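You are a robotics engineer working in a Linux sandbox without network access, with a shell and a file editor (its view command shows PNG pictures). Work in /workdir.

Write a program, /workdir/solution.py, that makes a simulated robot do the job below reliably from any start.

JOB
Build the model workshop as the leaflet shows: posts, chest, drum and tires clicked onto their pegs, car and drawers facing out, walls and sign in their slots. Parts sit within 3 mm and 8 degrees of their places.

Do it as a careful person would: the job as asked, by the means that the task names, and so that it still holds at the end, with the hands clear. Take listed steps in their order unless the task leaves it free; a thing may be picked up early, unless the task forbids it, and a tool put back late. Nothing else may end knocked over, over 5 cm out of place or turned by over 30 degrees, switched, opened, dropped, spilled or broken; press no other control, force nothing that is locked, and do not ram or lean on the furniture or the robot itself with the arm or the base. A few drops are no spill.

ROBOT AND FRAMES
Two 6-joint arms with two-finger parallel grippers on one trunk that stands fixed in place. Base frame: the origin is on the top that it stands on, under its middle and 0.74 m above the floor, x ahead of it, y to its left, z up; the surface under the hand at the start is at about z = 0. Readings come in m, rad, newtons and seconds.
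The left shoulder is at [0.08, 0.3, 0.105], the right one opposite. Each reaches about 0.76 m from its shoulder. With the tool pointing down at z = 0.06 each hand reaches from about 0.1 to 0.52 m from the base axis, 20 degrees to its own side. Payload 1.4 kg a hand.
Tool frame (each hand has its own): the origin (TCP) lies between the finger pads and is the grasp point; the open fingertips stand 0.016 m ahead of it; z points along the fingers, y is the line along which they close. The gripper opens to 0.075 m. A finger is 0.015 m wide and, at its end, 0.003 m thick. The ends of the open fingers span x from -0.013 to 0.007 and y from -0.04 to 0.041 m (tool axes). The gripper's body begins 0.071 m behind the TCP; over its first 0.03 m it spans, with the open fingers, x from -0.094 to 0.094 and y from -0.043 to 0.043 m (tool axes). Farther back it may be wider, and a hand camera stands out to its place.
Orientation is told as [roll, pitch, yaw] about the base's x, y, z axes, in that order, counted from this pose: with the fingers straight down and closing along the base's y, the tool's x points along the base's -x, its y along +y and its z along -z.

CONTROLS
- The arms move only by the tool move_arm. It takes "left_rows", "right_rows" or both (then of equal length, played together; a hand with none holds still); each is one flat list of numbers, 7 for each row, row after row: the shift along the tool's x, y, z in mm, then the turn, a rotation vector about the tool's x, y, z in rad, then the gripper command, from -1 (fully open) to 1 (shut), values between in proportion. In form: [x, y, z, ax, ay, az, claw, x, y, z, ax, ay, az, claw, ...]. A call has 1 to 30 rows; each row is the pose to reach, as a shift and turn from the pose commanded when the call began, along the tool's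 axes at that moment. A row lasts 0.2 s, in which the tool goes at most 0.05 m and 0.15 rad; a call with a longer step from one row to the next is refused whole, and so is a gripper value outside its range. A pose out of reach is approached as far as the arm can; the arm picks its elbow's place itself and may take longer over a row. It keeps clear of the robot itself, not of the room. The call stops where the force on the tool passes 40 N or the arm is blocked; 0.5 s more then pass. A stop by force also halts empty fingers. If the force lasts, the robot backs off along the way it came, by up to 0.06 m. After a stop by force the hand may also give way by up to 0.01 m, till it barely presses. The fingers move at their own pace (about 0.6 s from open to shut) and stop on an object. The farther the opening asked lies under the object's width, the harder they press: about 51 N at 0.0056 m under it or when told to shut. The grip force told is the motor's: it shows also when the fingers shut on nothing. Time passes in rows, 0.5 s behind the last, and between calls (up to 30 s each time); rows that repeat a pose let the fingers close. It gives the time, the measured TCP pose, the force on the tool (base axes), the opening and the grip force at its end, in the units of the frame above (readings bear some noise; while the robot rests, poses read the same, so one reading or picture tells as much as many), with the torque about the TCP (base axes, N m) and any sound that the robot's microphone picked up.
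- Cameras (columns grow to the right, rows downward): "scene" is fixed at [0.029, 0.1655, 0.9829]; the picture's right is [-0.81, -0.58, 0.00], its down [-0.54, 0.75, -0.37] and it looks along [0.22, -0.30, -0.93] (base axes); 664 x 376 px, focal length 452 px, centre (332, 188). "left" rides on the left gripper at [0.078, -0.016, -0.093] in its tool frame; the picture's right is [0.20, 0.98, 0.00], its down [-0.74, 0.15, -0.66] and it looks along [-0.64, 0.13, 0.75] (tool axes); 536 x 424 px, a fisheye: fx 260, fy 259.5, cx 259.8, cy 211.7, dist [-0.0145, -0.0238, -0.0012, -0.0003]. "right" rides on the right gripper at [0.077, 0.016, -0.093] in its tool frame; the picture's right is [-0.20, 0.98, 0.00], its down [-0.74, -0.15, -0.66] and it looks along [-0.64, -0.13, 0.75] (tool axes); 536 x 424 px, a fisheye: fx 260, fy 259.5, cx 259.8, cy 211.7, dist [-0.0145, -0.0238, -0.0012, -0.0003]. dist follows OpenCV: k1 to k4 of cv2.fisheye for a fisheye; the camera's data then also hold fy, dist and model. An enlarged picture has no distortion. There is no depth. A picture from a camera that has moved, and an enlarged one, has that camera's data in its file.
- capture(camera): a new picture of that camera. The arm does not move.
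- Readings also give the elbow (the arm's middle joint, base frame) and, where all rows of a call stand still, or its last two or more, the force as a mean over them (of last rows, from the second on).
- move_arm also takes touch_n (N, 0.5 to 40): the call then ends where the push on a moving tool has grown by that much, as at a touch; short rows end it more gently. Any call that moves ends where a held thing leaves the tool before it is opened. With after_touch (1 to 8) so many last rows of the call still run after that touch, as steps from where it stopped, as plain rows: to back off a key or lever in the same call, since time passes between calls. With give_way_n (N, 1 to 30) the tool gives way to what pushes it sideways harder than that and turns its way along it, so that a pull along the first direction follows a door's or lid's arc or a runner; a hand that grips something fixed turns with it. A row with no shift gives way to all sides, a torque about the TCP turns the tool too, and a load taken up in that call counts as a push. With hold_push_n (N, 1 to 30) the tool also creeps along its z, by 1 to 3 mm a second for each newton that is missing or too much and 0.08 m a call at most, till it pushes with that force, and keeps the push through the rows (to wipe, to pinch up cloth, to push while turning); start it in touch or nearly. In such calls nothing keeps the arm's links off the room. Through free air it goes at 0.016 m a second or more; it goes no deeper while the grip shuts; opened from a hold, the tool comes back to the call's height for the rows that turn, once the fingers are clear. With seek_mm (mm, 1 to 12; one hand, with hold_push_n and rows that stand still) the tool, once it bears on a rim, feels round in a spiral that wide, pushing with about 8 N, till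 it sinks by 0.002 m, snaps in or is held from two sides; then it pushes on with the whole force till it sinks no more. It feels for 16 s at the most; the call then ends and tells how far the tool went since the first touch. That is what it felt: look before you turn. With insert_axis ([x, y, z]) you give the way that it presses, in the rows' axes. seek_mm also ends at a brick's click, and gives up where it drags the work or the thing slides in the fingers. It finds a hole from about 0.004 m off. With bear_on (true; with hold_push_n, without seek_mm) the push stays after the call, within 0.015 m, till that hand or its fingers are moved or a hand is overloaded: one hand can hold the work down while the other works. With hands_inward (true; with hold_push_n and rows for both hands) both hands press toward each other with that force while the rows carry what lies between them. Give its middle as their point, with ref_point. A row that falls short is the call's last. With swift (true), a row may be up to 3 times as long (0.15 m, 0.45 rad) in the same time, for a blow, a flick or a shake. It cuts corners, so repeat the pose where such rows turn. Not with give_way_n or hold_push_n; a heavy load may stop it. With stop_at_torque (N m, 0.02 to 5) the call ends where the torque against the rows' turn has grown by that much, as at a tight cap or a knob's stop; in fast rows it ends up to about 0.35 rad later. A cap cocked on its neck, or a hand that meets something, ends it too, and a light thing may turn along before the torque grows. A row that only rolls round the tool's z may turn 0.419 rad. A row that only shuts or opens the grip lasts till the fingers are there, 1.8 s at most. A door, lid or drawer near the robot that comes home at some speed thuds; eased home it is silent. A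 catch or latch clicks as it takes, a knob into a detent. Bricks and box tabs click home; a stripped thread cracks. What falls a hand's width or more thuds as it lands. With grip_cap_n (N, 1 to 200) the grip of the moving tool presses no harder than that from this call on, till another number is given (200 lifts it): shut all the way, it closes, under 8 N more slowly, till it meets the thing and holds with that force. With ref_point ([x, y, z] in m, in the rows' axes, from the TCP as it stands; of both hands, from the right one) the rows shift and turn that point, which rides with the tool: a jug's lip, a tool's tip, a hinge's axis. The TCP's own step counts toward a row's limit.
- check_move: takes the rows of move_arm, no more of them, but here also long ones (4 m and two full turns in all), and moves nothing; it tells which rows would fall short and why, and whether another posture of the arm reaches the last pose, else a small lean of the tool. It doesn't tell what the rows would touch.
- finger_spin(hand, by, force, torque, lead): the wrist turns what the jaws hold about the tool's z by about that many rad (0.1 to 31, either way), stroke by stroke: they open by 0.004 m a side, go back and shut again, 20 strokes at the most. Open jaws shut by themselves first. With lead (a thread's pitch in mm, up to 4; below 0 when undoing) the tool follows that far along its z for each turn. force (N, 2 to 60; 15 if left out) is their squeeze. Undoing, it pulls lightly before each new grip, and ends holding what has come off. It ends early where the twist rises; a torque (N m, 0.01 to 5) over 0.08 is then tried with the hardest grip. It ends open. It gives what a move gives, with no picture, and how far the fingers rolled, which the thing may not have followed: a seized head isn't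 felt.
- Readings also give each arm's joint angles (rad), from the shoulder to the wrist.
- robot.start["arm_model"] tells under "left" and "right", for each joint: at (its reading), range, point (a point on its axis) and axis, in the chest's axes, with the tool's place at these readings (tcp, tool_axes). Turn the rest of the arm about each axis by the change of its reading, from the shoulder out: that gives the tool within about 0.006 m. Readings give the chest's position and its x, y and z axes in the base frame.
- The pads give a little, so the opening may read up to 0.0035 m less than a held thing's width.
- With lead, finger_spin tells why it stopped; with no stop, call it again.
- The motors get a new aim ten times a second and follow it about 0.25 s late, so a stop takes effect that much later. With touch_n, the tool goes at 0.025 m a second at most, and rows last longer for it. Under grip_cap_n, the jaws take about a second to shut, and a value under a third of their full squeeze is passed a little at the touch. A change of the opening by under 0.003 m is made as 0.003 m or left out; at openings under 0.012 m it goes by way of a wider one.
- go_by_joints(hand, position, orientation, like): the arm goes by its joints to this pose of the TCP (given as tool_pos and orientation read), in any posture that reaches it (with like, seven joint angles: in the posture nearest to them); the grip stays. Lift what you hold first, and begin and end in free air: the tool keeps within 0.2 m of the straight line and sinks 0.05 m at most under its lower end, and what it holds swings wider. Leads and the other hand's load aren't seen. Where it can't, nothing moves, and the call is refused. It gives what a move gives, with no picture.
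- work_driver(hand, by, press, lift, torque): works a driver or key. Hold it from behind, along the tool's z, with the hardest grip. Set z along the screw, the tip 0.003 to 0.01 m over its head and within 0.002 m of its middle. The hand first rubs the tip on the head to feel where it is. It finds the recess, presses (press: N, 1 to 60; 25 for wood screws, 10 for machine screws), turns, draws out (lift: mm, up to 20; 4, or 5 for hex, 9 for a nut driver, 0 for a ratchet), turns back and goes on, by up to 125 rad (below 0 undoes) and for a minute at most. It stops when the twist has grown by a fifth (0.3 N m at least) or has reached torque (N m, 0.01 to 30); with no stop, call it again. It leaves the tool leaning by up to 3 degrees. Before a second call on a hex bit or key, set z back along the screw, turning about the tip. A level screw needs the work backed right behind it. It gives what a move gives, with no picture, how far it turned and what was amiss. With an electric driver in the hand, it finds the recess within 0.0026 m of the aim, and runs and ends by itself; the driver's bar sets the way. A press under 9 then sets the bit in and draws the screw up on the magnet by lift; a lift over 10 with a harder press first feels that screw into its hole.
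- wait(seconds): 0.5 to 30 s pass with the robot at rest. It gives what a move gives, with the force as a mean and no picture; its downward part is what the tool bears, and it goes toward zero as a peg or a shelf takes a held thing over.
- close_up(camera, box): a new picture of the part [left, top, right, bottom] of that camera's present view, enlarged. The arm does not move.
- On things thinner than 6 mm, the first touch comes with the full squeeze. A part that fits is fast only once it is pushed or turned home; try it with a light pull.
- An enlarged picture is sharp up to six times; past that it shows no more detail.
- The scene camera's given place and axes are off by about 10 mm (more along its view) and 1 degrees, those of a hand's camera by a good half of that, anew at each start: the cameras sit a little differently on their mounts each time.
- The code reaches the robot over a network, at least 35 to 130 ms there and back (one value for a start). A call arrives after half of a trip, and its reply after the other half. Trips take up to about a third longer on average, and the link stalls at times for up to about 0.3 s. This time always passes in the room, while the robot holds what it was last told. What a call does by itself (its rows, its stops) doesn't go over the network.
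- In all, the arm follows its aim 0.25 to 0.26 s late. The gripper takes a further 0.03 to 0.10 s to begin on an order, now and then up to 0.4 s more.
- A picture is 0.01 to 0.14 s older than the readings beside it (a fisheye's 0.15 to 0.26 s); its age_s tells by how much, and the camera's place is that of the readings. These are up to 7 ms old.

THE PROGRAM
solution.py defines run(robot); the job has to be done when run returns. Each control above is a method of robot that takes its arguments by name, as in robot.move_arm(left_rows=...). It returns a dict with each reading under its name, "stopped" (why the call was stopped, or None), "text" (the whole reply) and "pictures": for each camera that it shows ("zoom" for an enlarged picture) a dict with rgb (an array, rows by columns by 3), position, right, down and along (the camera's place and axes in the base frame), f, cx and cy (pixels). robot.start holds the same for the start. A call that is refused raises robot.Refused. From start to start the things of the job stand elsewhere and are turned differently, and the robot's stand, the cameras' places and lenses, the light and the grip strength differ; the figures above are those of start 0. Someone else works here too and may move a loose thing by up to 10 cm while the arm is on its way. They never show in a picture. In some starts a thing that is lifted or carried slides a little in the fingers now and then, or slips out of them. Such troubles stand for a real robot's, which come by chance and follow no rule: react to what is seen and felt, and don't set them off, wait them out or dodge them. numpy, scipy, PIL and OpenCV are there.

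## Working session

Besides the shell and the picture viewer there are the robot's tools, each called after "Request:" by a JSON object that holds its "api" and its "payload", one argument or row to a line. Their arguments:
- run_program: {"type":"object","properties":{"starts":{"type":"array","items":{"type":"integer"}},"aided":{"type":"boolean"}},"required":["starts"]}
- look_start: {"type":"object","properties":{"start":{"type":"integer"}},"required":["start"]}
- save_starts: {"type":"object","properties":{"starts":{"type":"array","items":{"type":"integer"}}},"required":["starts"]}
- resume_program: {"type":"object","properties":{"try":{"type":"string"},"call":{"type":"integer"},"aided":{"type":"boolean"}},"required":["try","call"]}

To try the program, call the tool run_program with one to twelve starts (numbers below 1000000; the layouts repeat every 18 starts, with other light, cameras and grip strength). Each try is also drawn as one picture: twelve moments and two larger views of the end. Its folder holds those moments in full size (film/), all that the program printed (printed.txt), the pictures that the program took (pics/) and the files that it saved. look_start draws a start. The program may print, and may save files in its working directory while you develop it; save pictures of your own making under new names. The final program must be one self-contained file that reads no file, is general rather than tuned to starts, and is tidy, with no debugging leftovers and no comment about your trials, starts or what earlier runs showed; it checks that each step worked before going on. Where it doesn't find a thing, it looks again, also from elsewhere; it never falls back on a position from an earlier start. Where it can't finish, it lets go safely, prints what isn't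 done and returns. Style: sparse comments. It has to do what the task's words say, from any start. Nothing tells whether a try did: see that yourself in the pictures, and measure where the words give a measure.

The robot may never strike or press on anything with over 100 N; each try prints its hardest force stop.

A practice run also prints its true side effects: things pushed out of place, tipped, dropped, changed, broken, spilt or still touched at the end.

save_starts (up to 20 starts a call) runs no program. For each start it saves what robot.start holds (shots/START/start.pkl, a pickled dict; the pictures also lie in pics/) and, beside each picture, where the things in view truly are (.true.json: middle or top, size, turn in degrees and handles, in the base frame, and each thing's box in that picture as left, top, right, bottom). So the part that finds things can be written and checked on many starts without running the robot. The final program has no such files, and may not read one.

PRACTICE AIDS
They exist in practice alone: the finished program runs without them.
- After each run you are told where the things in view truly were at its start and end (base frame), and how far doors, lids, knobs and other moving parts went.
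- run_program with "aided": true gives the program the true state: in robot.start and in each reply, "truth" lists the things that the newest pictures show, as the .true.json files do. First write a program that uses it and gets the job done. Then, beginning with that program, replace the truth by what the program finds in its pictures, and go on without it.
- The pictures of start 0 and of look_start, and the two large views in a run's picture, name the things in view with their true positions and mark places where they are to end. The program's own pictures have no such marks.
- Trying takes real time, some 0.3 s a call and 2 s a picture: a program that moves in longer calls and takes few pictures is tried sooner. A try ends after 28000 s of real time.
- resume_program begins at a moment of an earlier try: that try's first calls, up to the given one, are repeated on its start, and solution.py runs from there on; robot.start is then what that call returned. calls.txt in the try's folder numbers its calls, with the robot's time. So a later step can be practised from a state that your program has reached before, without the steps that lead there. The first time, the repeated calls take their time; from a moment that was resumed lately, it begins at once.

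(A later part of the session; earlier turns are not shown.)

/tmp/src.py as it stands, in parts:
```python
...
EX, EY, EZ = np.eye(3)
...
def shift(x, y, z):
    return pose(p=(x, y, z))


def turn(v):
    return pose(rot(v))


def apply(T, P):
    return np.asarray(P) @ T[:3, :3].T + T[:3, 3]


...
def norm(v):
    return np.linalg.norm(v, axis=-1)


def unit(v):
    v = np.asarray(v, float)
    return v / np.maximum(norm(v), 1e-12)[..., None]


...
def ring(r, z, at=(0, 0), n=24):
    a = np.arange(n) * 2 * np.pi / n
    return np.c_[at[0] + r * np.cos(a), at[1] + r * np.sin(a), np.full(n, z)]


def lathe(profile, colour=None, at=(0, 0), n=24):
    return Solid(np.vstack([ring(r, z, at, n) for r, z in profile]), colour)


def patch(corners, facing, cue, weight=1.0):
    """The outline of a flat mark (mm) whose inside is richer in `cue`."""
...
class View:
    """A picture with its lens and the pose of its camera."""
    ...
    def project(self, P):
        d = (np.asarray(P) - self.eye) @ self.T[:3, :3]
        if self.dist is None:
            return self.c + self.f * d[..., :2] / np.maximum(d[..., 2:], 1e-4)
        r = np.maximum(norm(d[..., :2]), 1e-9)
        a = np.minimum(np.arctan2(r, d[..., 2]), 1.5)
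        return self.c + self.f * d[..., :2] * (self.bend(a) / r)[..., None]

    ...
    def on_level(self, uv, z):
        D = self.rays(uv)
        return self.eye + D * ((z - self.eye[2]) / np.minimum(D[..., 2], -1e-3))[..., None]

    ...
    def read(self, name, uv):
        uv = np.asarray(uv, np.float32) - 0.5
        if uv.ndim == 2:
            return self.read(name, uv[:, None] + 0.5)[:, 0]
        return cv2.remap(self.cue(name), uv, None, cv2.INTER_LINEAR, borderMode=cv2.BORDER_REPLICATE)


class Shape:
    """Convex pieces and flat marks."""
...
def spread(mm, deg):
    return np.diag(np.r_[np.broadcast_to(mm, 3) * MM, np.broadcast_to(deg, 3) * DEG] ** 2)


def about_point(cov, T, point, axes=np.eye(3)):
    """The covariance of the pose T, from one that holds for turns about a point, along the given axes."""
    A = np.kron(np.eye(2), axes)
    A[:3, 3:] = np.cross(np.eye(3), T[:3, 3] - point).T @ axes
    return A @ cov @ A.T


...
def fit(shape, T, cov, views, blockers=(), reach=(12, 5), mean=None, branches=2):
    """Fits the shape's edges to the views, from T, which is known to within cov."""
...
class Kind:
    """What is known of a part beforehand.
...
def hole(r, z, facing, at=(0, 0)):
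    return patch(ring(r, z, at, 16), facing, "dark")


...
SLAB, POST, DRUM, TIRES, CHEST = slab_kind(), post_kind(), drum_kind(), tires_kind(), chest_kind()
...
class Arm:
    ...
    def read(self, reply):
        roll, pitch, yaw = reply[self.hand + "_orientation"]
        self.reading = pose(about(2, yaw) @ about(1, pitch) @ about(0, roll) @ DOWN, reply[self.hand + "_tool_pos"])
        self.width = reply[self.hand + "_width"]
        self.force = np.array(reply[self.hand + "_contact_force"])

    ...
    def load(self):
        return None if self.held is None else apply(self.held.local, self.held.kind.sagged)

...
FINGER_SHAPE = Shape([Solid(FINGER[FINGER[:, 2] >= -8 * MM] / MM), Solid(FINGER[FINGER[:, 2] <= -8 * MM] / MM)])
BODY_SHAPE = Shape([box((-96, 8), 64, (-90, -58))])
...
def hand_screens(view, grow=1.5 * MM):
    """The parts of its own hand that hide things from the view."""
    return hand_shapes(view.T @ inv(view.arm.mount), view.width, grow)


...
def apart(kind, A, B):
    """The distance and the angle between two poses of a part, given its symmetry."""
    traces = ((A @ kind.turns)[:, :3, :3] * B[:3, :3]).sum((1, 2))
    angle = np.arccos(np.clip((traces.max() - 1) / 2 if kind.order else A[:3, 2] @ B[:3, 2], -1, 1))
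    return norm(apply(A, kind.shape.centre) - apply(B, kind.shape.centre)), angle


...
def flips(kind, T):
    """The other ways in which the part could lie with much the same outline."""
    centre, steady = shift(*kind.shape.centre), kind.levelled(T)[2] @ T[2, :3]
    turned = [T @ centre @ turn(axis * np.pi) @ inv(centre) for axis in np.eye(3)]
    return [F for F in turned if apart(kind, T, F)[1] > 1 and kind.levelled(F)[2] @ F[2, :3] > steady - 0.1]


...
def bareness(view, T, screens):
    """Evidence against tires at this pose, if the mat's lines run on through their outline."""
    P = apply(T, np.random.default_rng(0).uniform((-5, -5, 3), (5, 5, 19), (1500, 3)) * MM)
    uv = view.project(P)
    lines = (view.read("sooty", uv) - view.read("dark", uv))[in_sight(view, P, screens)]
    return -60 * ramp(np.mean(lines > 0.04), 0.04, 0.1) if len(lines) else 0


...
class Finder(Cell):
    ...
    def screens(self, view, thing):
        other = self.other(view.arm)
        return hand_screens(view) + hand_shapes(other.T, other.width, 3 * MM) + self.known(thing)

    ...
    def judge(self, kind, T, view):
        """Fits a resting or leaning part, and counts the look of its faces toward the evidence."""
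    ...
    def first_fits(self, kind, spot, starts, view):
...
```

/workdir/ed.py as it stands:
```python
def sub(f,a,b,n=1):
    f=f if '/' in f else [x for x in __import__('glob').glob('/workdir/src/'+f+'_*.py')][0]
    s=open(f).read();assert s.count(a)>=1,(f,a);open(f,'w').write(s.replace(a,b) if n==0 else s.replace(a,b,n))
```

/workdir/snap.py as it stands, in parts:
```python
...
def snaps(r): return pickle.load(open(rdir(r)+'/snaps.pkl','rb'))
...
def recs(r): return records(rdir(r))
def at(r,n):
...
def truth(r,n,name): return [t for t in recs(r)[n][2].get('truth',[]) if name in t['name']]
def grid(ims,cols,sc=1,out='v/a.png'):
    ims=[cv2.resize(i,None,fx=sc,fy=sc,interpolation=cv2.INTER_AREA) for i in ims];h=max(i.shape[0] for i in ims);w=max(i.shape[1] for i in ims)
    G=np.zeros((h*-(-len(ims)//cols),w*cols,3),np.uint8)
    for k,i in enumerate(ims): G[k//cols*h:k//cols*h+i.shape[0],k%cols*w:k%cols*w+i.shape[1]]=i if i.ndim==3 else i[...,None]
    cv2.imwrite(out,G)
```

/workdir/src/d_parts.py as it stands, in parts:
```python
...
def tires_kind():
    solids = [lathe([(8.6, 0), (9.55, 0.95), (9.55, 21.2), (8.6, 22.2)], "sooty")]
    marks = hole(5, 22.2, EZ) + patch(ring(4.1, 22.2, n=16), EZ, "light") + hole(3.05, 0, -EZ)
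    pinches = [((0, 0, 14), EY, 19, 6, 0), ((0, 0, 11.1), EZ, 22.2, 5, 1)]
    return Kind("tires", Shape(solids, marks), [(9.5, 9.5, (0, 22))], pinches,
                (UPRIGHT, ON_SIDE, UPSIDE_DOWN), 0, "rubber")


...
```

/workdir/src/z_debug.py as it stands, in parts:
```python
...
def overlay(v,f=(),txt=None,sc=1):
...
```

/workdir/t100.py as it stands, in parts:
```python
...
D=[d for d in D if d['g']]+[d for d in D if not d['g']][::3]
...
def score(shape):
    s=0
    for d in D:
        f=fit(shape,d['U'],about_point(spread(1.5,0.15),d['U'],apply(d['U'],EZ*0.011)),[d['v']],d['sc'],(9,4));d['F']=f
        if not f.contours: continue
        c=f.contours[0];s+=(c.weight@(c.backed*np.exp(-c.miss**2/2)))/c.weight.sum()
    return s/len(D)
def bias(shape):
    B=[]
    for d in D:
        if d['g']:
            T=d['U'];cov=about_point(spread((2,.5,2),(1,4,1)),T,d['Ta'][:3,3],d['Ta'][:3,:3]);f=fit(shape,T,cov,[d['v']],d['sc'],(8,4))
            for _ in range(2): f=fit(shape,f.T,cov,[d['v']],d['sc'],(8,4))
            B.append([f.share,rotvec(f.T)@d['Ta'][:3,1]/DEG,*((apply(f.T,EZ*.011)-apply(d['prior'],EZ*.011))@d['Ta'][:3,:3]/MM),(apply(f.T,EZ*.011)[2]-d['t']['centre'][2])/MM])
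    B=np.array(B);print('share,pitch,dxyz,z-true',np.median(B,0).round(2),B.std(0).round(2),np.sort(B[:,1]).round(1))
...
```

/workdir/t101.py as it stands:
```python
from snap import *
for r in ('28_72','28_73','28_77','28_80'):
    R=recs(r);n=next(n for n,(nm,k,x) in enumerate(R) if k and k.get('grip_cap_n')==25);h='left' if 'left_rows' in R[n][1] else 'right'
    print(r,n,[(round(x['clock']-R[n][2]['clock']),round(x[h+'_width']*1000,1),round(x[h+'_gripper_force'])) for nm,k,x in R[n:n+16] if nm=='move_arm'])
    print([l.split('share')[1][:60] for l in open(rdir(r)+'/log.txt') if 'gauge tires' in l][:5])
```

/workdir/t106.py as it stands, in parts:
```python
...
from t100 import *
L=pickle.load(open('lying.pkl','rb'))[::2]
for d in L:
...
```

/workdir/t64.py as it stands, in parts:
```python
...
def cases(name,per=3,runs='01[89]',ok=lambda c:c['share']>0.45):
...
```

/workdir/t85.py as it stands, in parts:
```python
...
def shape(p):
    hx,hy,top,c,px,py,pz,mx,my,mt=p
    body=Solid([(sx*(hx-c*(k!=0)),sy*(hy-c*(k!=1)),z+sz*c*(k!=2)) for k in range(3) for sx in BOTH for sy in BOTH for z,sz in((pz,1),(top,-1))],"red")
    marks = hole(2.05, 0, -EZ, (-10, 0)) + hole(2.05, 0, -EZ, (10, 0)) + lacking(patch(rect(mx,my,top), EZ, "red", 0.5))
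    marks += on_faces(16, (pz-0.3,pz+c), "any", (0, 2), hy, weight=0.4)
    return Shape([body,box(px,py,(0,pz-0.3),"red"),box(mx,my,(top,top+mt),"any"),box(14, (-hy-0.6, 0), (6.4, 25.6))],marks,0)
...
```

```bash
cd /workdir && cat > e8.py <<'E'
from ed import sub
sub('d','''lathe([(7.65, 0), (7.65, 22.5)], "orange"), lathe([(8.15, 22), (8.55, 22.5), (8.15, 23.4)], "orange")]''','''lathe([(8, 0), (8, 22.4)], "orange"), lathe([(8.05, 21.9), (8.45, 22.4), (8.05, 23)], "orange")]''')
sub('d','''[(a, b, -EZ, out, "dark", 0.7) for z in (8.55, 15.8) for a, b, out, *_ in patch(ring(7.75, z), EZ, None)]''','''[(a, b, -EZ, out, "any", 0.7) for z in (8.5, 16) for a, b, out, *_ in patch(ring(8.1, z), EZ, None)]''')
E
python3 e8.py; ./py t104.py | sed 's/array//g'
```

```text
27_60 79 (100, 77, 0.79, ([ 0.27, -0.95, -0.13]), ([-1.1, -1.1,  3.9])) (89, 71, 0.86, ([ 0.27, -0.95, -0.13]), ([-1.2, -1.3,  2.7]))
27_61 78 (83, 42, 0.74, ([-0.31, -0.95,  0.  ]), ([ 0.7, -0.2,  4.4])) (91, 58, 0.9, ([-0.31, -0.95,  0.  ]), ([ 1.1, -0.2,  0.9]))
27_62 83 (66, 37, 0.72, ([ 0.43, -0.9 , -0.02]), ([ 0.9, -3.5,  6.8])) (74, 54, 0.87, ([ 0.43, -0.9 , -0.  ]), ([ 1.1, -3.5,  4.8]))
27_63 79 (105, 101, 0.88, ([0.05, 1.  , 0.  ]), ([-0.3,  0.9,  3.4])) (76, 51, 0.87, ([ 0.05,  1.  , -0.  ]), ([-0. ,  1.1,  0.9]))
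27_64 82 (57, 24, 0.67, ([-0.97, -0.25, -0.01]), ([ 0.1, -1.2,  4.6])) (70, 43, 0.85, ([-0.97, -0.25,  0.  ]), ([ 0.4, -1. ,  1.8]))
27_65 80 (126, 44, 0.87, ([ 0.77,  0.64, -0.01]), ([ 1.2, -1.2,  4.1])) (88, 61, 0.84, ([ 0.76,  0.64, -0.01]), ([ 1.3, -1.3,  2.7]))
27_66 90 (68, 65, 0.68, ([-0.28,  0.96, -0.02]), ([-0.2,  0.1,  5.5])) (75, 54, 0.8, ([ 0.28, -0.96,  0.01]), ([-0.2, -0. ,  3.6]))
27_67 100 (57, 28, 0.64, ([ 0.74, -0.67, -0.03]), ([-1.2, -1.5,  4.7])) (79, 52, 0.83, ([ 0.74, -0.67, -0.01]), ([-1.3, -1.8,  3.3]))
27_68 78 (81, 51, 0.69, ([ 0.05, -1.  ,  0.  ]), ([-1.4, -1.3,  4.1])) (95, 66, 0.85, ([ 0.05, -1.  ,  0.01]), ([-1.1, -1.4,  2.2]))
27_69 78 (97, 64, 0.85, ([ 0.06, -1.  ,  0.  ]), ([-0.6,  0.6,  4.4])) (89, 57, 0.94, ([ 0.06, -1.  , -0.  ]), ([-0.6,  0.6,  1.9]))
27_70 86 (105, 72, 0.79, ([0.96, 0.27, 0.01]), ([-0.7,  2.1,  3.7])) (93, 65, 0.88, ([0.96, 0.27, 0.01]), ([-0.2,  2. ,  1.4]))
27_71 80 (84, 37, 0.68, ([ 1.  , -0.07, -0.01]), ([-1. , -1.7,  3.2])) (101, 60, 0.89, ([ 1.  , -0.07, -0.02]), ([-1.1, -1.6,  1.8]))
28_72 79 (94, 46, 0.82, ([ 0.86, -0.52,  0.01]), ([ 0.6, -2.7,  4.2])) (77, 47, 0.87, ([ 0.86, -0.52,  0.01]), ([ 0.9, -2.6,  2. ]))
28_72 414 (68, 29, 0.73, ([ 0.9 , -0.43, -0.01]), ([0. , 0.2, 4.3])) (66, 43, 0.84, ([ 0.9 , -0.43, -0.  ]), ([-0.1,  0.4,  1.5]))
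28_73 81 (68, 38, 0.74, ([-0.63,  0.78, -0.  ]), ([-1.3, -0.5,  5.9])) (72, 53, 0.88, ([-0.63,  0.78,  0.01]), ([-1.4, -0.4,  4.1]))
28_74 78 (93, 39, 0.72, ([0.99, 0.13, 0.01]), ([-1.9, -1.2,  5.3])) (84, 56, 0.84, ([ 0.99,  0.13, -0.01]), ([-1.8, -1.1,  3.1]))
28_75 73 (92, 59, 0.83, ([-0.5 ,  0.86,  0.  ]), ([ 0.5, -1.4,  4.6])) (69, 49, 0.87, ([-0.5 ,  0.86,  0.  ]), ([ 0.5, -1.3,  2.6]))
28_76 75 (98, 93, 0.79, ([ 0.73,  0.68, -0.  ]), ([-0.7,  0.7,  4.2])) (79, 77, 0.87, ([-0.73, -0.68,  0.04]), ([-0.2,  1.1,  1.5]))
28_76 471 (51, -7, 0.74, ([-0.  ,  0.01,  1.  ]), ([-2.1, -0.4, -2. ])) (61, -29, 1.0, ([0., 0., 1.]), ([-2.6, -0.7,  1.7]))
28_77 83 (75, 60, 0.76, ([0.9 , 0.44, 0.01]), ([0.7, 1.5, 3.5])) (72, 66, 0.88, ([0.9 , 0.44, 0.  ]), ([1. , 1.6, 1.9]))
28_78 84 (70, 61, 0.76, ([-0.26,  0.95,  0.17]), ([-1.4,  0.3,  1.4])) (69, 68, 0.88, ([-0.26,  0.95,  0.18]), ([-1.6,  0.3, -0.6]))
28_78 440 (111, 76, 0.9, ([ 0.04, -1.  , -0.  ]), ([ 0.1, -1.5,  4.6])) (78, 43, 0.87, ([ 0.04, -1.  ,  0.01]), ([ 0. , -1.8,  0.8]))
28_79 72 (83, 44, 0.83, ([-0.3 , -0.95, -0.  ]), ([1.5, 3.1, 1.6])) (81, 53, 0.94, ([-0.3 , -0.95, -0.  ]), ([1.8, 3.5, 0.2]))
28_80 76 (59, 47, 0.64, ([ 0.44, -0.9 , -0.04]), ([-0.5, -0.4,  2.6])) (89, 59, 0.9, ([ 0.43, -0.9 ,  0.  ]), ([-0.8, -0.4,  4.5]))
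28_81 82 (92, 62, 0.83, ([ 0.05,  1.  , -0.  ]), ([0.5, 0.3, 4.5])) (78, 57, 0.87, ([ 0.05,  1.  , -0.  ]), ([0.7, 0.4, 1.6]))
28_82 83 (46, 30, 0.62, ([-0.97, -0.24,  0.01]), ([ 2.1, -1. ,  4. ])) (78, 51, 0.91, ([-0.97, -0.25,  0.01]), ([ 2.3, -1.1,  3.2]))
28_82 243 (32, -21, 0.66, ([0.01, 0.  , 1.  ]), ([-1.3,  1. , -2.1])) (36, -31, 0.76, ([ 0., -0.,  1.]), ([-1.2,  0.5,  1.3]))
28_83 82 (102, 73, 0.81, ([ 0.76,  0.64, -0.  ]), ([ 0.2, -2. ,  4.8])) (89, 59, 0.87, ([ 0.76,  0.64, -0.  ]), ([ 0.3, -2.1,  3.2]))
```

```bash
cd /workdir && cat > t107.py <<'E'
import sys;sys.argv=['','any']
from t106 import *
import t106
L=pickle.load(open('lying.pkl','rb'))
for d in L:
    v=View.__new__(View);v.__dict__.update(d['v']);v.rgb=v.rgb.astype(np.float32)/255;v.cues={};d['v']=v
    d['sc']=[(s,T,g) for s,(T,g) in zip((FINGER_SHAPE,FINGER_SHAPE,BODY_SHAPE),d['sc'])]
def mk2(zs):
    return Shape(DRUM.shape.solids,[(a, b, -EZ, out, "any", 0.7) for z in zs for a, b, out, *_ in patch(ring(8.1, z), EZ, None)]+hole(3.05,0,-EZ),0)
for zs in ((8.5,16),(8.5,16,21.5),(8.5,16,21.8),(8.5,16,21.2)):
    sh=mk2(zs);M=[]
    for d in L:
        e=[]
        for T in (d['T'],d['T']@shift(0,0,.0115)@turn(EX*np.pi)@shift(0,0,-.0115)):
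            f=fit(sh,T,about_point(spread((3,3,2),(1,1,3)),T,apply(T,EZ*0.011)),[d['v']],d['sc'],(9,4));e+=[f.evidence,f.share]
        M.append((e[0]-e[2],e[1]))
    M=np.array(M);print(zs,np.sort(M[:,0]).round(),M[:,1].mean());bias(sh)
E
./py t107.py
```

```text
(8.5, 16) [-10.  -0.   0.   0.   1.   7.   8.  10.  11.  12.  14.  17.  20.  21.  21.  21.  21.  21.  22.  25.  25.  26.  26.  26.  27.  27.  28.  29.  29.  29.  30.  30.  30.
  32.  32.  33.  33.  34.  34.  35.  42.  48.  56.  59.  60.  61.  72.  78.] 0.8298909575513916
share,pitch,dxyz,z-true [ 0.93  0.31 -0.4  -0.03 -1.22  0.32] [0.04 0.82 1.53 0.31 2.71 0.61] [-1.5 -1.3 -0.9 -0.9 -0.8 -0.2 -0.2 -0.1  0.1  0.1  0.3  0.3  0.6  0.6  0.7  0.7  0.8  0.8  0.8  1.   1.1  1.3  1.5]
(8.5, 16, 21.5) [-12.  18.  19.  20.  24.  26.  26.  30.  30.  30.  30.  31.  34.  34.  35.  36.  38.  38.  40.  41.  41.  41.  42.  42.  43.  44.  44.  44.  44.  44.  45.  45.  47.
  49.  49.  52.  52.  52.  53.  55.  58.  59.  59.  62.  64.  70.  83.  89.] 0.8242127339639179
share,pitch,dxyz,z-true [ 0.82  0.71 -0.51 -0.05 -0.94  0.2 ] [0.04 0.79 1.52 0.31 2.73 0.63] [-1.3 -0.9 -0.8  0.   0.2  0.2  0.2  0.4  0.4  0.5  0.6  0.7  0.7  0.8  0.9  0.9  0.9  0.9  1.   1.3  1.6  1.7  2.2]
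(8.5, 16, 21.8) [-8. 16. 18. 21. 23. 25. 28. 29. 31. 31. 31. 36. 37. 37. 38. 38. 38. 40. 40. 41. 43. 43. 44. 44. 44. 45. 45. 46. 46. 48. 48. 48. 48. 50. 50. 52. 52. 53. 55. 58. 63. 63.
 69. 71. 72. 73. 85. 88.] 0.8350426026980675
share,pitch,dxyz,z-true [ 0.85  0.58 -0.62 -0.08 -1.03  0.24] [0.04 0.78 1.52 0.3  2.72 0.63] [-1.2 -1.1 -0.9 -0.3 -0.1 -0.   0.1  0.1  0.2  0.4  0.6  0.6  0.6  0.7  0.7  0.7  0.8  1.   1.1  1.4  1.5  1.5  1.7]
(8.5, 16, 21.2) [-13.   0.   6.   8.  18.  18.  19.  21.  21.  22.  23.  25.  26.  26.  27.  27.  28.  28.  28.  28.  29.  30.  30.  30.  31.  32.  32.  32.  33.  33.  33.  34.  35.
  35.  36.  37.  37.  39.  42.  42.  48.  49.  53.  62.  63.  64.  71.  81.] 0.7735186725011228
share,pitch,dxyz,z-true [ 0.79  0.47 -0.41 -0.03 -1.14  0.24] [0.03 0.83 1.54 0.32 2.72 0.61] [-1.3 -1.2 -0.9 -0.9 -0.7 -0.1 -0.   0.1  0.1  0.2  0.5  0.5  0.6  0.7  0.7  0.8  0.8  0.9  1.   1.3  1.3  1.4  1.6]
```

```bash
cd /workdir && python3 - <<'E'
from ed import sub
sub('d','for z in (8.5, 16) for','for z in (8.5, 16, 21.8) for')
E
./py t101.py; grep -n "gauge tires" runs/028_start73/log.txt runs/028_start80/log.txt | cut -c1-150
```

```text
28_72 379 [(0, 12.5, 24), (2, 12.5, 23), (5, 12.5, 23), (9, 18.0, 26), (11, 18.0, 26), (12, 18.0, 26), (13, 18.0, 27), (14, 18.0, 26)]
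[' 0.25 n 43 [-3.71 -0.11  5.11  0.1  -4.92 -0.13] 2\n', ' 0.30 n 46 [ 0.22  0.49  0.06 -0.14 -0.68 -0.04] 5\n', ' 0.58 n 158 [ 1.34  0.33 -0.74  0.5  -1.36  0.21] 2\n', ' 0.58 n 159 [-0.05 -0.02 -0.33  0.23  0.02 -0.  ] 1\n', ' 0.58 n 159 [ 0.2  -0.01  0.28 -0.1  -0.04 -0.04] 1\n']
28_73 361 [(0, 12.7, 22), (2, 12.7, 22), (7, 12.7, 22), (11, 18.1, 27), (12, 18.1, 28), (14, 18.1, 27), (15, 18.1, 28), (17, 18.1, 26), (18, 18.1, 27)]
[' 0.31 n 41 [-4.2  -0.03  2.95  0.25 -3.27  0.05] 2\n', ' 0.34 n 44 [-0.79  0.31 -0.74 -0.22 -2.14 -0.18] 5\n', ' 0.58 n 144 [ 0.52  0.25 -2.03  0.85 -2.41  0.2 ] 2\n', ' 0.60 n 152 [-0.28  0.17  0.14  0.15 -0.06  0.  ] 1\n', ' 0.59 n 151 [-0.04 -0.04 -0.2   0.01  0.07 -0.02] 1\n']
28_77 372 [(0, 13.6, 20), (2, 13.6, 21), (5, 13.6, 20), (9, 18.0, 25), (11, 18.0, 25), (12, 18.0, 25), (13, 18.0, 26), (15, 18.0, 26), (16, 18.0, 26)]
[' 0.31 n 60 [ 0.32  0.13  0.35 -0.09 -2.91 -0.08] 2\n', ' 0.33 n 55 [ 0.37  0.22  0.21  0.   -3.05  0.03] 5\n', ' 0.62 n 145 [ 1.58  0.04 -0.32  0.62 -3.34  0.14] 2\n', ' 0.63 n 146 [-0.08 -0.09  0.14  0.   -0.02 -0.02] 1\n', ' 0.62 n 147 [ 0.11  0.21 -0.25 -0.02 -0.07  0.04] 1\n']
28_80 364 [(0, 12.7, 23), (2, 12.6, 23), (5, 12.6, 23), (9, 17.5, 26), (11, 17.8, 27), (12, 17.8, 28), (13, 17.8, 28), (14, 17.8, 28), (15, 17.8, 28)]
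[' 0.27 n 43 [-3.31 -0.03  4.11 -0.05 -4.26  0.01] 2\n', ' 0.30 n 39 [-1.71  0.42  2.08 -0.12 -3.09  0.2 ] 5\n', ' 0.60 n 145 [ 0.52 -0.13 -0.64  1.09 -2.91  0.12] 2\n', ' 0.59 n 145 [ 0.09  0.48 -0.36 -0.07 -0.07  0.21] 1\n', ' 0.60 n 149 [ 0.06 -0.07 -0.07  0.03  0.07  0.21] 1\n']
runs/028_start73/log.txt:208:[364 652s] gauge tires share 0.31 n 41 [-4.2  -0.03  2.95  0.25 -3.27  0.05] 2
runs/028_start73/log.txt:209:[365 652s] gauge tires share 0.34 n 44 [-0.79  0.31 -0.74 -0.22 -2.14 -0.18] 5
runs/028_start73/log.txt:212:[369 656s] gauge tires share 0.58 n 144 [ 0.52  0.25 -2.03  0.85 -2.41  0.2 ] 2
runs/028_start73/log.txt:215:[373 659s] gauge tires share 0.60 n 152 [-0.28  0.17  0.14  0.15 -0.06  0.  ] 1
runs/028_start73/log.txt:218:[383 668s] gauge tires share 0.59 n 151 [-0.04 -0.04 -0.2   0.01  0.07 -0.02] 1
runs/028_start73/log.txt:221:[394 677s] gauge tires share 0.59 n 150 [ 0.21  0.12  0.05 -0.06 -0.18  0.03] 1
runs/028_start73/log.txt:229:[399 688s] gauge tires share 0.59 n 149 [-0.12 -0.52 -0.06  0.14  0.07 -0.13] 1
runs/028_start73/log.txt:232:[402 690s] gauge tires share 0.60 n 152 [ 0.19  0.43  0.04 -0.1  -0.02 -0.01] 1
runs/028_start73/log.txt:235:[407 694s] gauge tires share 0.59 n 149 [-0.12 -0.31  0.12  0.09 -0.01 -0.07] 1
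runs/028_start73/log.txt:238:[411 697s] gauge tires share 0.59 n 151 [-0.13  0.2  -0.34 -0.1   0.01 -0.01] 1
runs/028_start73/log.txt:245:[416 702s] gauge tires share 0.55 n 141 [ 0.08  0.18  0.05 -0.05 -0.01 -0.05] 1
runs/028_start80/log.txt:234:[367 656s] gauge tires share 0.27 n 43 [-3.31 -0.03  4.11 -0.05 -4.26  0.01] 2
runs/028_start80/log.txt:235:[368 656s] gauge tires share 0.30 n 39 [-1.71  0.42  2.08 -0.12 -3.09  0.2 ] 5
runs/028_start80/log.txt:238:[371 660s] gauge tires share 0.60 n 145 [ 0.52 -0.13 -0.64  1.09 -2.91  0.12] 2
runs/028_start80/log.txt:241:[376 664s] gauge tires share 0.59 n 145 [ 0.09  0.48 -0.36 -0.07 -0.07  0.21] 1
runs/028_start80/log.txt:244:[382 668s] gauge tires share 0.60 n 149 [ 0.06 -0.07 -0.07  0.03  0.07  0.21] 1
runs/028_start80/log.txt:250:[386 673s] gauge tires share 0.55 n 134 [ 0.25 -0.22  0.18 -0.04 -0.04  0.06] 1
```

```bash
cd /workdir && cat > t108.py <<'E'
from snap import *
out=[]
for d in sorted(glob.glob('runs/02[678]_start*')):
    r=str(int(d[5:8]))+'_'+d.split('start')[1];C=pickle.load(open(d+'/cases.pkl','rb'));first=True
    for l in open(d+'/log.txt'):
        if '====' in l: first=True
        g='gauge tires' in l
        if (g and first) or 'look tires' in l:
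            n=int(l[1:].split()[0]);t=truth(r,n,'tire stack')
            job,v=at(r,n)
            if g and v.width<0.017: continue
            if g: first=False;print(r,n,t and t[0]['tilt'],end='; ')
            if not t or t[0]['tilt']>g: continue
            c=[c for c in C if c['n']==n][0]
            v.rgb=np.uint8(v.rgb*255+.5);sc=hand_screens(v);Ta=v.arm.T;v.arm=None
            out.append(dict(r=r,n=n,g=g,v=v.__dict__,T=c['found'],prior=c['T'],Ta=Ta,sc=[(T,gr) for _,T,gr in sc],t=t[0]))
    recs.cache_clear();snaps.cache_clear()
R=pickle.load(open('round.pkl','rb'));R['tires']=out
pickle.dump(R,open('round.pkl','wb'))
print(len(out),sum(x['g'] for x in out),out[0]['t'])
E
./py t108.py; ./py t100.py tires
```

```text
27_60 394 0; 27_61 413 1; 27_62 387 0; 27_63 416 1; 27_64 657 1; 27_65 434 0; 27_66 486 0; 27_67 443 1; 27_68 411 1; 27_69 406 0; 27_70 368 0; 27_71 434 1; 28_72 386 1; 28_73 369 2; 28_74 516 1; 28_75 502 0; 28_76 400 0; 28_77 379 0; 28_78 390 0; 28_79 392 4; 28_79 645 4; 28_79 672 0; 28_80 371 1; 28_81 371 1; 28_82 436 1; 28_83 462 1; 48 23 {'name': 'tire stack', 'centre': [0.454, -0.122, 0.013], 'size': [0.019, 0.019, 0.022], 'yaw': 112.0, 'tilt': 0, 'foot_top_z': [0.002, 0.024]}
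share,pitch,dxyz,z-true [ 0.6  -2.72 -0.12  0.07 -0.73  0.1 ] [0.04 1.22 0.85 0.3  0.89 1.05] [-3.6 -3.3 -3.3 -3.1 -3.1 -3.1 -2.9 -2.9 -2.8 -2.8 -2.8 -2.7 -2.7 -2.6 -2.6 -2.3 -2.2 -2.2 -1.3 -0.8 -0.4  0.2  1.4]
[ 9.55  1.25  0.95 22.2   5.   22.5   4.1  22.2 ] 0.532
[ 9.55  0.95  0.65 22.2   5.   22.8   4.1  22.2 ] 0.562
[ 9.55  0.75  0.65 22.2   5.   22.6   4.1  22.2 ] 0.566
[ 9.55  0.75  0.65 22.2   5.   22.6   4.1  22.2 ] 0.566
[ 9.55  0.75  0.65 22.2   5.   22.75  4.1  22.2 ] 0.571
[ 9.55  0.75  0.65 22.2   5.   22.65  4.1  22.2 ] 0.571
[ 9.55  0.75  0.75 22.2   5.   22.65  4.1  22.2 ] 0.573
share,pitch,dxyz,z-true [ 0.66 -0.62 -1.3  -0.2   0.6  -1.23] [0.06 0.74 1.   0.31 1.05 1.07] [-2.7 -1.8 -1.8 -1.7 -1.4 -1.3 -1.  -0.8 -0.8 -0.7 -0.6 -0.6 -0.6 -0.6 -0.4 -0.3 -0.2 -0.2  0.1  0.1  0.2  0.2  0.2]
```

View /workdir/v/tires.png

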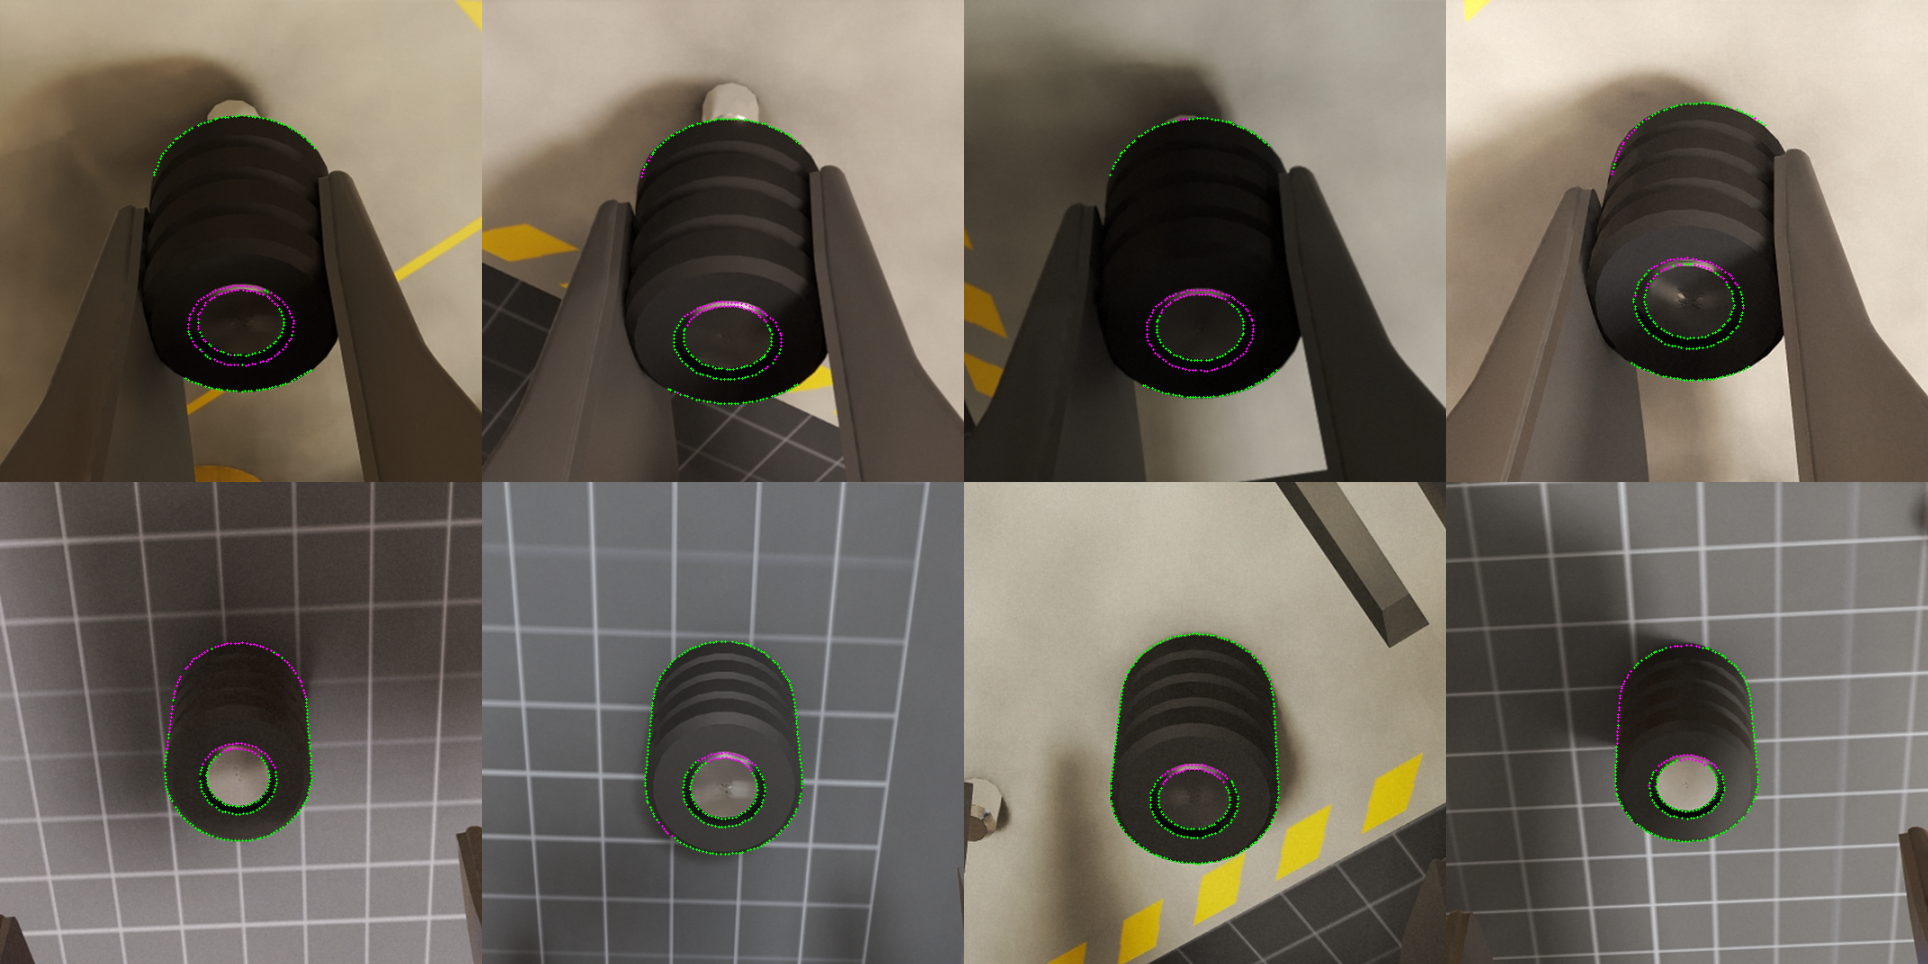

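```bash
cd /workdir && cat > t109.py <<'E'
import sys;cue=sys.argv[1];sys.argv=['','tires']
from t100 import *
def mk(r,rc,c,h,r1,r2,z2):
    return Shape([lathe([(r-rc,0),(r,c),(r,h-c),(r-rc,h)],"sooty"),lathe([(r1,h),(r2,max(z2,h+.1))],cue)],hole(3.05,0,-EZ),0)
p=np.array([9.55,.85,.85,22.1,4.3,4.0,23.0]);best=score(mk(*p))
for step in (0.3,0.3,0.2,0.2,0.15,0.1):
    for i in range(1,len(p)):
        for s in (1,-1):
            q=p.copy();q[i]+=s*step;x=score(mk(*q))
            if x>best: best,p=x,q;break
    print(p.round(2),round(best,3),flush=True)
bias(mk(*p));score(mk(*p));print('look share',np.sort([d['F'].share for d in D if not d['g']]),np.sort([d['F'].evidence for d in D if not d['g']]))
from snap import grid
grid([overlay(d['v'],d['F']) for d in D[:4]+D[-4:]],4,0.8,f'v/tires{cue}.png')
score(TIRES.shape);print('old look share',np.sort([d['F'].share for d in D if not d['g']]),np.sort([d['F'].evidence for d in D if not d['g']]))
E
(./py t109.py light > /tmp/a.txt 2>&1 &  ./py t109.py any > /tmp/b.txt 2>&1; wait; cat /tmp/a.txt /tmp/b.txt)
```

```text
[ 9.55  0.85  0.85 22.1   4.6   3.7  22.7 ] 0.569
[ 9.55  0.85  0.85 21.8   4.6   3.4  22.7 ] 0.584
[ 9.55  0.85  0.85 21.6   4.6   3.2  22.7 ] 0.588
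[ 9.55  0.85  0.85 21.6   4.6   3.2  22.7 ] 0.588
[ 9.55  0.85  0.7  21.6   4.6   3.35 22.7 ] 0.592
[ 9.55  0.85  0.7  21.6   4.6   3.35 22.7 ] 0.592
share,pitch,dxyz,z-true [ 0.69 -0.03 -0.77 -0.08 -0.45 -0.22] [0.02 0.49 0.94 0.28 0.96 0.99] [-1.2 -1.1 -0.7 -0.6 -0.5 -0.3 -0.3 -0.2 -0.1 -0.1 -0.1 -0.   0.1  0.1  0.1  0.1  0.2  0.2  0.3  0.5  0.5  0.7  0.7]
look share [0.433 0.542 0.622 0.644 0.717 0.719 0.72  0.744 0.83 ] [  7.437  32.412  47.699  54.844  66.548  69.905  78.152  79.02  105.844]
old look share [0.572 0.629 0.661 0.738 0.746 0.759 0.777 0.805 0.816] [ 48.898  66.113  71.531  91.797  96.367 104.777 110.903 118.254 128.992]
[ 9.55  0.85  0.85 22.4   4.    3.7  22.7 ] 0.723
[ 9.55  0.85  0.85 22.4   4.    3.4  23.  ] 0.726
[ 9.55  0.65  0.85 22.2   4.    3.2  22.8 ] 0.753
[ 9.55  0.85  0.85 22.    4.    3.   22.8 ] 0.775
[ 9.55  0.85  0.85 21.85  4.    3.   22.65] 0.783
[ 9.55  0.75  0.75 21.75  4.    2.9  22.55] 0.79
share,pitch,dxyz,z-true [ 0.96  0.22 -0.93 -0.08 -0.06 -0.63] [0.03 0.53 0.93 0.28 0.96 0.96] [-1.1 -0.8 -0.6 -0.3 -0.2 -0.2 -0.1  0.   0.   0.1  0.2  0.2  0.2  0.2  0.3  0.3  0.3  0.5  0.6  0.7  0.9  1.   1. ]
look share [0.576 0.678 0.711 0.782 0.802 0.875 0.908 0.943 0.976] [ 38.225  61.229  64.349  81.574  82.864 107.221 111.682 120.627 137.182]
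old look share [0.572 0.629 0.661 0.738 0.746 0.759 0.777 0.805 0.816] [ 48.898  66.113  71.531  91.797  96.367 104.777 110.903 118.254 128.992]
```

```bash
cd /workdir && cat > t110.py <<'E'
from snap import *
old=TIRES.shape
new=Shape([lathe([(8.8,0),(9.55,.75),(9.55,21),(8.8,21.8)],"sooty"),lathe([(4,21.8),(2.9,22.6)],"any")],hole(3.05,0,-EZ),0)
A=[]
for d in sorted(glob.glob('runs/02[0-8]_start*')):
    r=str(int(d[5:8]))+'_'+d.split('start')[1]
    try: lines=open(d+'/log.txt').readlines();snaps(r)
    except Exception: continue
    for l in lines:
        if 'first tires' in l or 'none tires' in l:
            n=int(l[1:].split()[0]);t=truth(r,n,'tire stack')
            try: job,v=at(r,n)
            except Exception: continue
            row=[]
            for th in job.things:
                if th.kind is TIRES: th.astray=True
            spot=v.on_level(v.size/2,0.023)
            there=bool(t) and norm(v.project(np.array(t[0]['centre']))-v.size/2)<v.size[0]/3
            for sh in (old,new):
                TIRES.shape=sh
                fits=job.first_fits(TIRES,spot,[],v)
                if not fits: row+=[-99,-99];continue
                fits+=[job.judge(TIRES,T,v) for T in flips(TIRES,max(fits,key=lambda f:f.evidence).T)]
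                b=max(fits,key=lambda f:f.evidence);o=max([f.evidence for f in fits if apart(TIRES,f.T,b.T)[1]>0.5],default=-99)
                row+=[round(b.evidence)*(1 if not there or abs(np.degrees(np.arccos(b.T[2,2]))-t[0]['tilt'])<30 else -1),round(o)]
            A.append((there,r,n,t and t[0]['tilt'],*row))
    recs.cache_clear();snaps.cache_clear()
for a in sorted(A,key=lambda a:(a[0],a[4]))[:60]: print(a)
print(len(A))
E
./py t110.py
```

```text
(False, '20_52', 422, 0, -99, -99, -99, -99)
(False, '21_64', 115, 0, -99, -99, -99, -99)
(False, '21_64', 121, 0, -99, -99, -99, -99)
(False, '21_68', 85, 0, -99, -99, -99, -99)
(False, '21_68', 87, 0, -99, -99, -99, -99)
(False, '27_64', 90, 0, -99, -99, -99, -99)
(False, '27_64', 94, 0, -99, -99, -99, -99)
(False, '28_82', 91, 0, -99, -99, -99, -99)
(False, '28_82', 93, 0, -99, -99, -99, -99)
(False, '28_82', 95, 0, -99, -99, -99, -99)
(False, '27_64', 92, 0, -60, -66, 10, 5)
(False, '21_64', 117, 0, -45, -47, -35, -39)
(False, '21_68', 89, 0, -2, -3, -3, -8)
(True, '21_64', 123, 0, 10, -14, -4, -20)
(True, '20_56', 486, 0, 28, -50, -3, -47)
(True, '28_82', 97, 0, 35, -12, 7, -22)
(True, '20_59', 87, 0, 36, -43, 4, -44)
(True, '28_74', 497, 0, 46, -84, 16, -53)
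(True, '28_73', 89, 0, 48, -38, 18, -35)
(True, '20_55', 87, 0, 50, -40, 18, -34)
(True, '21_67', 99, 0, 52, -19, 15, -23)
(True, '27_68', 87, 0, 53, -59, 35, -7)
(True, '20_48', 86, 0, 54, -28, 27, -19)
(True, '20_54', 91, 0, 55, -7, 22, -12)
(True, '21_62', 94, 0, 56, -7, 26, -10)
(True, '27_67', 108, 0, 56, -28, 17, -28)
(True, '20_49', 86, 0, 57, -38, 30, -34)
(True, '20_50', 84, 0, 57, -37, 26, -31)
(True, '27_64', 96, 0, 59, -12, 27, -16)
(True, '28_83', 90, 0, 61, -29, 33, -23)
(True, '28_76', 83, 0, 64, -24, 35, -27)
(True, '20_53', 85, 0, 65, -19, 37, -24)
(True, '21_66', 118, 0, 66, -42, 32, -44)
(True, '27_60', 90, 0, 67, -54, 40, -20)
(True, '27_61', 86, 0, 67, -15, 36, -26)
(True, '27_62', 91, 0, 67, -14, 32, -17)
(True, '21_60', 92, 0, 68, -23, 41, -26)
(True, '21_68', 93, 0, 68, -52, 28, -38)
(True, '21_71', 114, 0, 69, -30, 39, -26)
(True, '20_52', 426, 0, 71, -28, 42, -31)
(True, '21_61', 90, 0, 71, -18, 37, -33)
(True, '21_69', 86, 0, 71, -25, 38, -24)
(True, '27_71', 86, 0, 72, -27, 43, -16)
(True, '20_58', 86, 0, 73, -25, 41, -22)
(True, '28_77', 91, 0, 74, -17, 46, -22)
(True, '28_78', 98, 0, 74, -22, 45, -20)
(True, '28_79', 82, 0, 74, -16, 41, -21)
(True, '27_65', 86, 0, 76, -18, 44, -21)
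(True, '27_69', 86, 0, 76, -30, 44, -25)
(True, '28_75', 81, 9, 76, -23, 61, -17)
(True, '21_65', 87, 0, 77, -19, 45, -20)
(True, '28_80', 84, 0, 77, -14, 48, -17)
(True, '28_72', 85, 0, 79, -9, 46, -15)
(True, '20_57', 86, 9, 80, -18, 53, -14)
(True, '20_56', 97, 0, 81, -21, 50, -18)
(True, '27_66', 99, 0, 82, -36, 44, -37)
(True, '20_51', 87, 0, 83, -25, 52, -18)
(True, '20_52', 92, 0, 86, -33, 51, -37)
(True, '28_81', 92, 7, 86, -24, 58, -19)
(True, '21_70', 93, 0, 88, -29, 55, -26)
65
```

```bash
cd /workdir && cat > t109.py <<'E'
import sys;var=sys.argv[1];sys.argv=['','tires']
from t100 import *
def mk(r,rc,c,h,r1,z1,r2,z2):
    marks=[(a,b,away,unit(EZ-1.6*away),cue,w) for a,b,away,_,cue,w in hole(r1,max(z1,h),EZ)+patch(ring(r2,max(z2,h),n=16),EZ,"light")]
    return Shape([lathe([(r-rc,0),(r,c),(r,h-c),(r-rc,h)],"sooty")]+([lathe([(4,h),(2.9,22.6)],"any")] if var=='b' else []),marks+hole(3.05,0,-EZ),0)
p=np.array([9.55,.75,.75,21.8,5,21.8,4.1,21.8]);best=score(mk(*p));bias(mk(*p))
for step in (0.3,0.2,0.2,0.15,0.1):
    for i in range(1,len(p)):
        for s in (1,-1):
            q=p.copy();q[i]+=s*step;x=score(mk(*q))
            if x>best: best,p=x,q;break
    print(p.round(2),round(best,3),flush=True)
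bias(mk(*p));score(mk(*p));print('look share',np.sort([d['F'].share for d in D if not d['g']]),np.sort([d['F'].evidence for d in D if not d['g']]))
from snap import grid
grid([overlay(d['v'],d['F']) for d in D[:4]+D[-4:]],4,0.8,f'v/tires{var}.png')
E
(./py t109.py a > /tmp/a.txt 2>&1 &  ./py t109.py b > /tmp/b.txt 2>&1; wait; cat /tmp/a.txt /tmp/b.txt)
```

```text
share,pitch,dxyz,z-true [ 0.69 -0.21 -0.93 -0.1   0.01 -0.72] [0.04 0.69 0.88 0.29 0.9  0.99] [-1.1 -0.9 -0.9 -0.8 -0.6 -0.6 -0.4 -0.4 -0.3 -0.2 -0.2 -0.2 -0.2 -0.1  0.   0.1  0.2  0.4  0.4  0.6  1.3  1.3  1.4]
[ 9.55  0.75  0.75 21.8   5.3  21.8   4.1  21.8 ] 0.627
[ 9.55  0.75  0.75 21.8   5.3  21.8   4.1  21.8 ] 0.627
[ 9.55  0.75  0.75 21.8   5.3  21.8   4.1  21.8 ] 0.627
[ 9.55  0.75  0.6  21.8   5.3  21.95  4.1  21.8 ] 0.63
[ 9.55  0.85  0.6  21.9   5.2  22.05  4.1  21.8 ] 0.653
share,pitch,dxyz,z-true [ 0.77  0.48 -1.63 -0.29  0.94 -1.73] [0.06 0.61 0.93 0.33 0.97 1.06] [-1.  -0.7 -0.3 -0.1 -0.1 -0.   0.1  0.2  0.4  0.4  0.5  0.5  0.5  0.5  0.6  0.7  0.7  0.9  1.   1.   1.1  1.4  1.6]
look share [0.578 0.658 0.658 0.738 0.802 0.812 0.838 0.845 0.91 ] [ 50.967  71.324  72.112  96.034 100.65  120.517 125.146 128.78  145.304]
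share,pitch,dxyz,z-true [ 0.75  0.16 -1.02 -0.1   0.09 -0.79] [0.03 0.53 0.93 0.28 0.95 0.97] [-1.1 -0.8 -0.7 -0.6 -0.2 -0.2 -0.1 -0.  -0.   0.1  0.1  0.2  0.2  0.2  0.2  0.3  0.3  0.3  0.5  0.7  0.9  0.9  1. ]
[ 9.55  0.75  0.75 21.8   5.3  21.8   4.1  21.8 ] 0.658
[ 9.55  0.75  0.75 21.8   5.3  21.8   4.1  21.8 ] 0.658
[ 9.55  0.75  0.75 21.8   5.3  21.8   4.1  21.8 ] 0.658
[ 9.55  0.75  0.75 21.8   5.15 21.95  4.1  21.8 ] 0.685
[ 9.55  0.75  0.75 21.8   5.15 22.05  4.1  21.8 ] 0.688
share,pitch,dxyz,z-true [ 0.81  0.16 -1.05 -0.1   0.14 -0.84] [0.05 0.54 0.92 0.29 0.93 0.97] [-1.1 -0.8 -0.7 -0.6 -0.3 -0.2 -0.1 -0.1  0.   0.   0.1  0.2  0.2  0.2  0.2  0.3  0.3  0.4  0.5  0.7  0.8  0.9  1.1]
look share [0.61  0.685 0.696 0.782 0.819 0.83  0.863 0.864 0.922] [ 71.396  94.517  96.89  122.687 128.843 149.872 158.747 161.26  178.502]
```

```bash
cd /workdir && python3 - <<'E'
from ed import sub
sub('d','''    solids = [lathe([(8.6, 0), (9.55, 0.95), (9.55, 21.2), (8.6, 22.2)], "sooty")]
    marks = hole(5, 22.2, EZ) + patch(ring(4.1, 22.2, n=16), EZ, "light") + hole(3.05, 0, -EZ)
''','''    solids = [lathe([(8.8, 0), (9.55, 0.75), (9.55, 21.05), (8.8, 21.8)], "sooty"),
              lathe([(4, 21.8), (2.9, 22.6)], "any")]
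    groove = hole(5.15, 22.05, EZ) + patch(ring(4.1, 21.8, n=16), EZ, "light")
    marks = [(a, b, out, unit(EZ - 1.6 * out), cue, 1.0) for a, b, out, _, cue, _ in groove] + hole(3.05, 0, -EZ)
''')
sub('d','Kind("tires", Shape(solids, marks),','Kind("tires", Shape(solids, marks, 0),')
s=open('t110.py').read()
s=s.replace('old=TIRES.shape','old=Shape([lathe([(8.6, 0), (9.55, 0.95), (9.55, 21.2), (8.6, 22.2)], "sooty")],hole(5, 22.2, EZ) + patch(ring(4.1, 22.2, n=16), EZ, "light") + hole(3.05, 0, -EZ))').replace('\nA=[]','\nnew=TIRES.shape\nA=[]').replace('[:60]','[7:34]')
open('t110.py','w').write(s)
E
./py t110.py
```

```text
(False, '28_82', 91, 0, -99, -99, -99, -99)
(False, '28_82', 93, 0, -99, -99, -99, -99)
(False, '28_82', 95, 0, -99, -99, -99, -99)
(False, '27_64', 92, 0, -60, -66, 14, 6)
(False, '21_64', 117, 0, -45, -47, -35, -39)
(False, '21_68', 89, 0, -2, -3, -2, -11)
(True, '21_64', 123, 0, 10, -14, 34, -19)
(True, '20_56', 486, 0, 28, -50, 57, -47)
(True, '28_82', 97, 0, 35, -12, 60, -38)
(True, '20_59', 87, 0, 36, -43, 65, -41)
(True, '28_74', 497, 0, 46, -84, 67, -78)
(True, '28_73', 89, 0, 48, -38, 76, -35)
(True, '20_55', 87, 0, 50, -40, 78, -35)
(True, '21_67', 99, 0, 52, -19, 69, -22)
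(True, '27_68', 87, 0, 53, -59, 86, -1)
(True, '20_48', 86, 0, 54, -28, 77, -17)
(True, '20_54', 91, 0, 55, -7, 76, -11)
(True, '21_62', 94, 0, 56, -7, 79, -9)
(True, '27_67', 108, 0, 56, -28, 71, -27)
(True, '20_49', 86, 0, 57, -38, 84, -34)
(True, '20_50', 84, 0, 57, -37, 85, -34)
(True, '27_64', 96, 0, 59, -12, 82, -17)
(True, '28_83', 90, 0, 61, -29, 86, -24)
(True, '28_76', 83, 0, 64, -24, 90, -30)
(True, '20_53', 85, 0, 65, -19, 88, -25)
(True, '21_66', 118, 0, 66, -42, 96, -33)
(True, '27_60', 90, 0, 67, -54, 88, -37)
65
```

```bash
cd /workdir && cat > t111.py <<'E'
from snap import *
ims=[]
for r,n in (('27_64',92),('21_68',89),('21_64',117),('21_64',123)):
    job,v=at(r,n)
    for th in job.things:
        if th.kind is TIRES: th.astray=True
    fits=job.first_fits(TIRES,v.on_level(v.size/2,0.023),[],v)
    fits+=[job.judge(TIRES,T,v) for T in flips(TIRES,max(fits,key=lambda f:f.evidence).T)]
    b=max(fits,key=lambda f:f.evidence);print(r,b.evidence,b.share,b.T[2,2],bareness(v,b.T,job.screens(v,None)))
    v.rgb=v.rgb**0.7;ims.append(overlay(v,b,r))
grid(ims,4,0.8)
E
./py t111.py
```

```text
27_64 13.762776863574983 0.5495954006910324 -0.08046648102717699 -0.0
21_68 -1.7354704100083764 0.38880341670962343 0.06787972492728493 -0.0
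21_64 -35.29841962617557 0.19829474499328248 -0.09239747080166011 -0.0
21_64 33.617793070675646 0.5350112171513078 0.9982628574961808 -0.0
```

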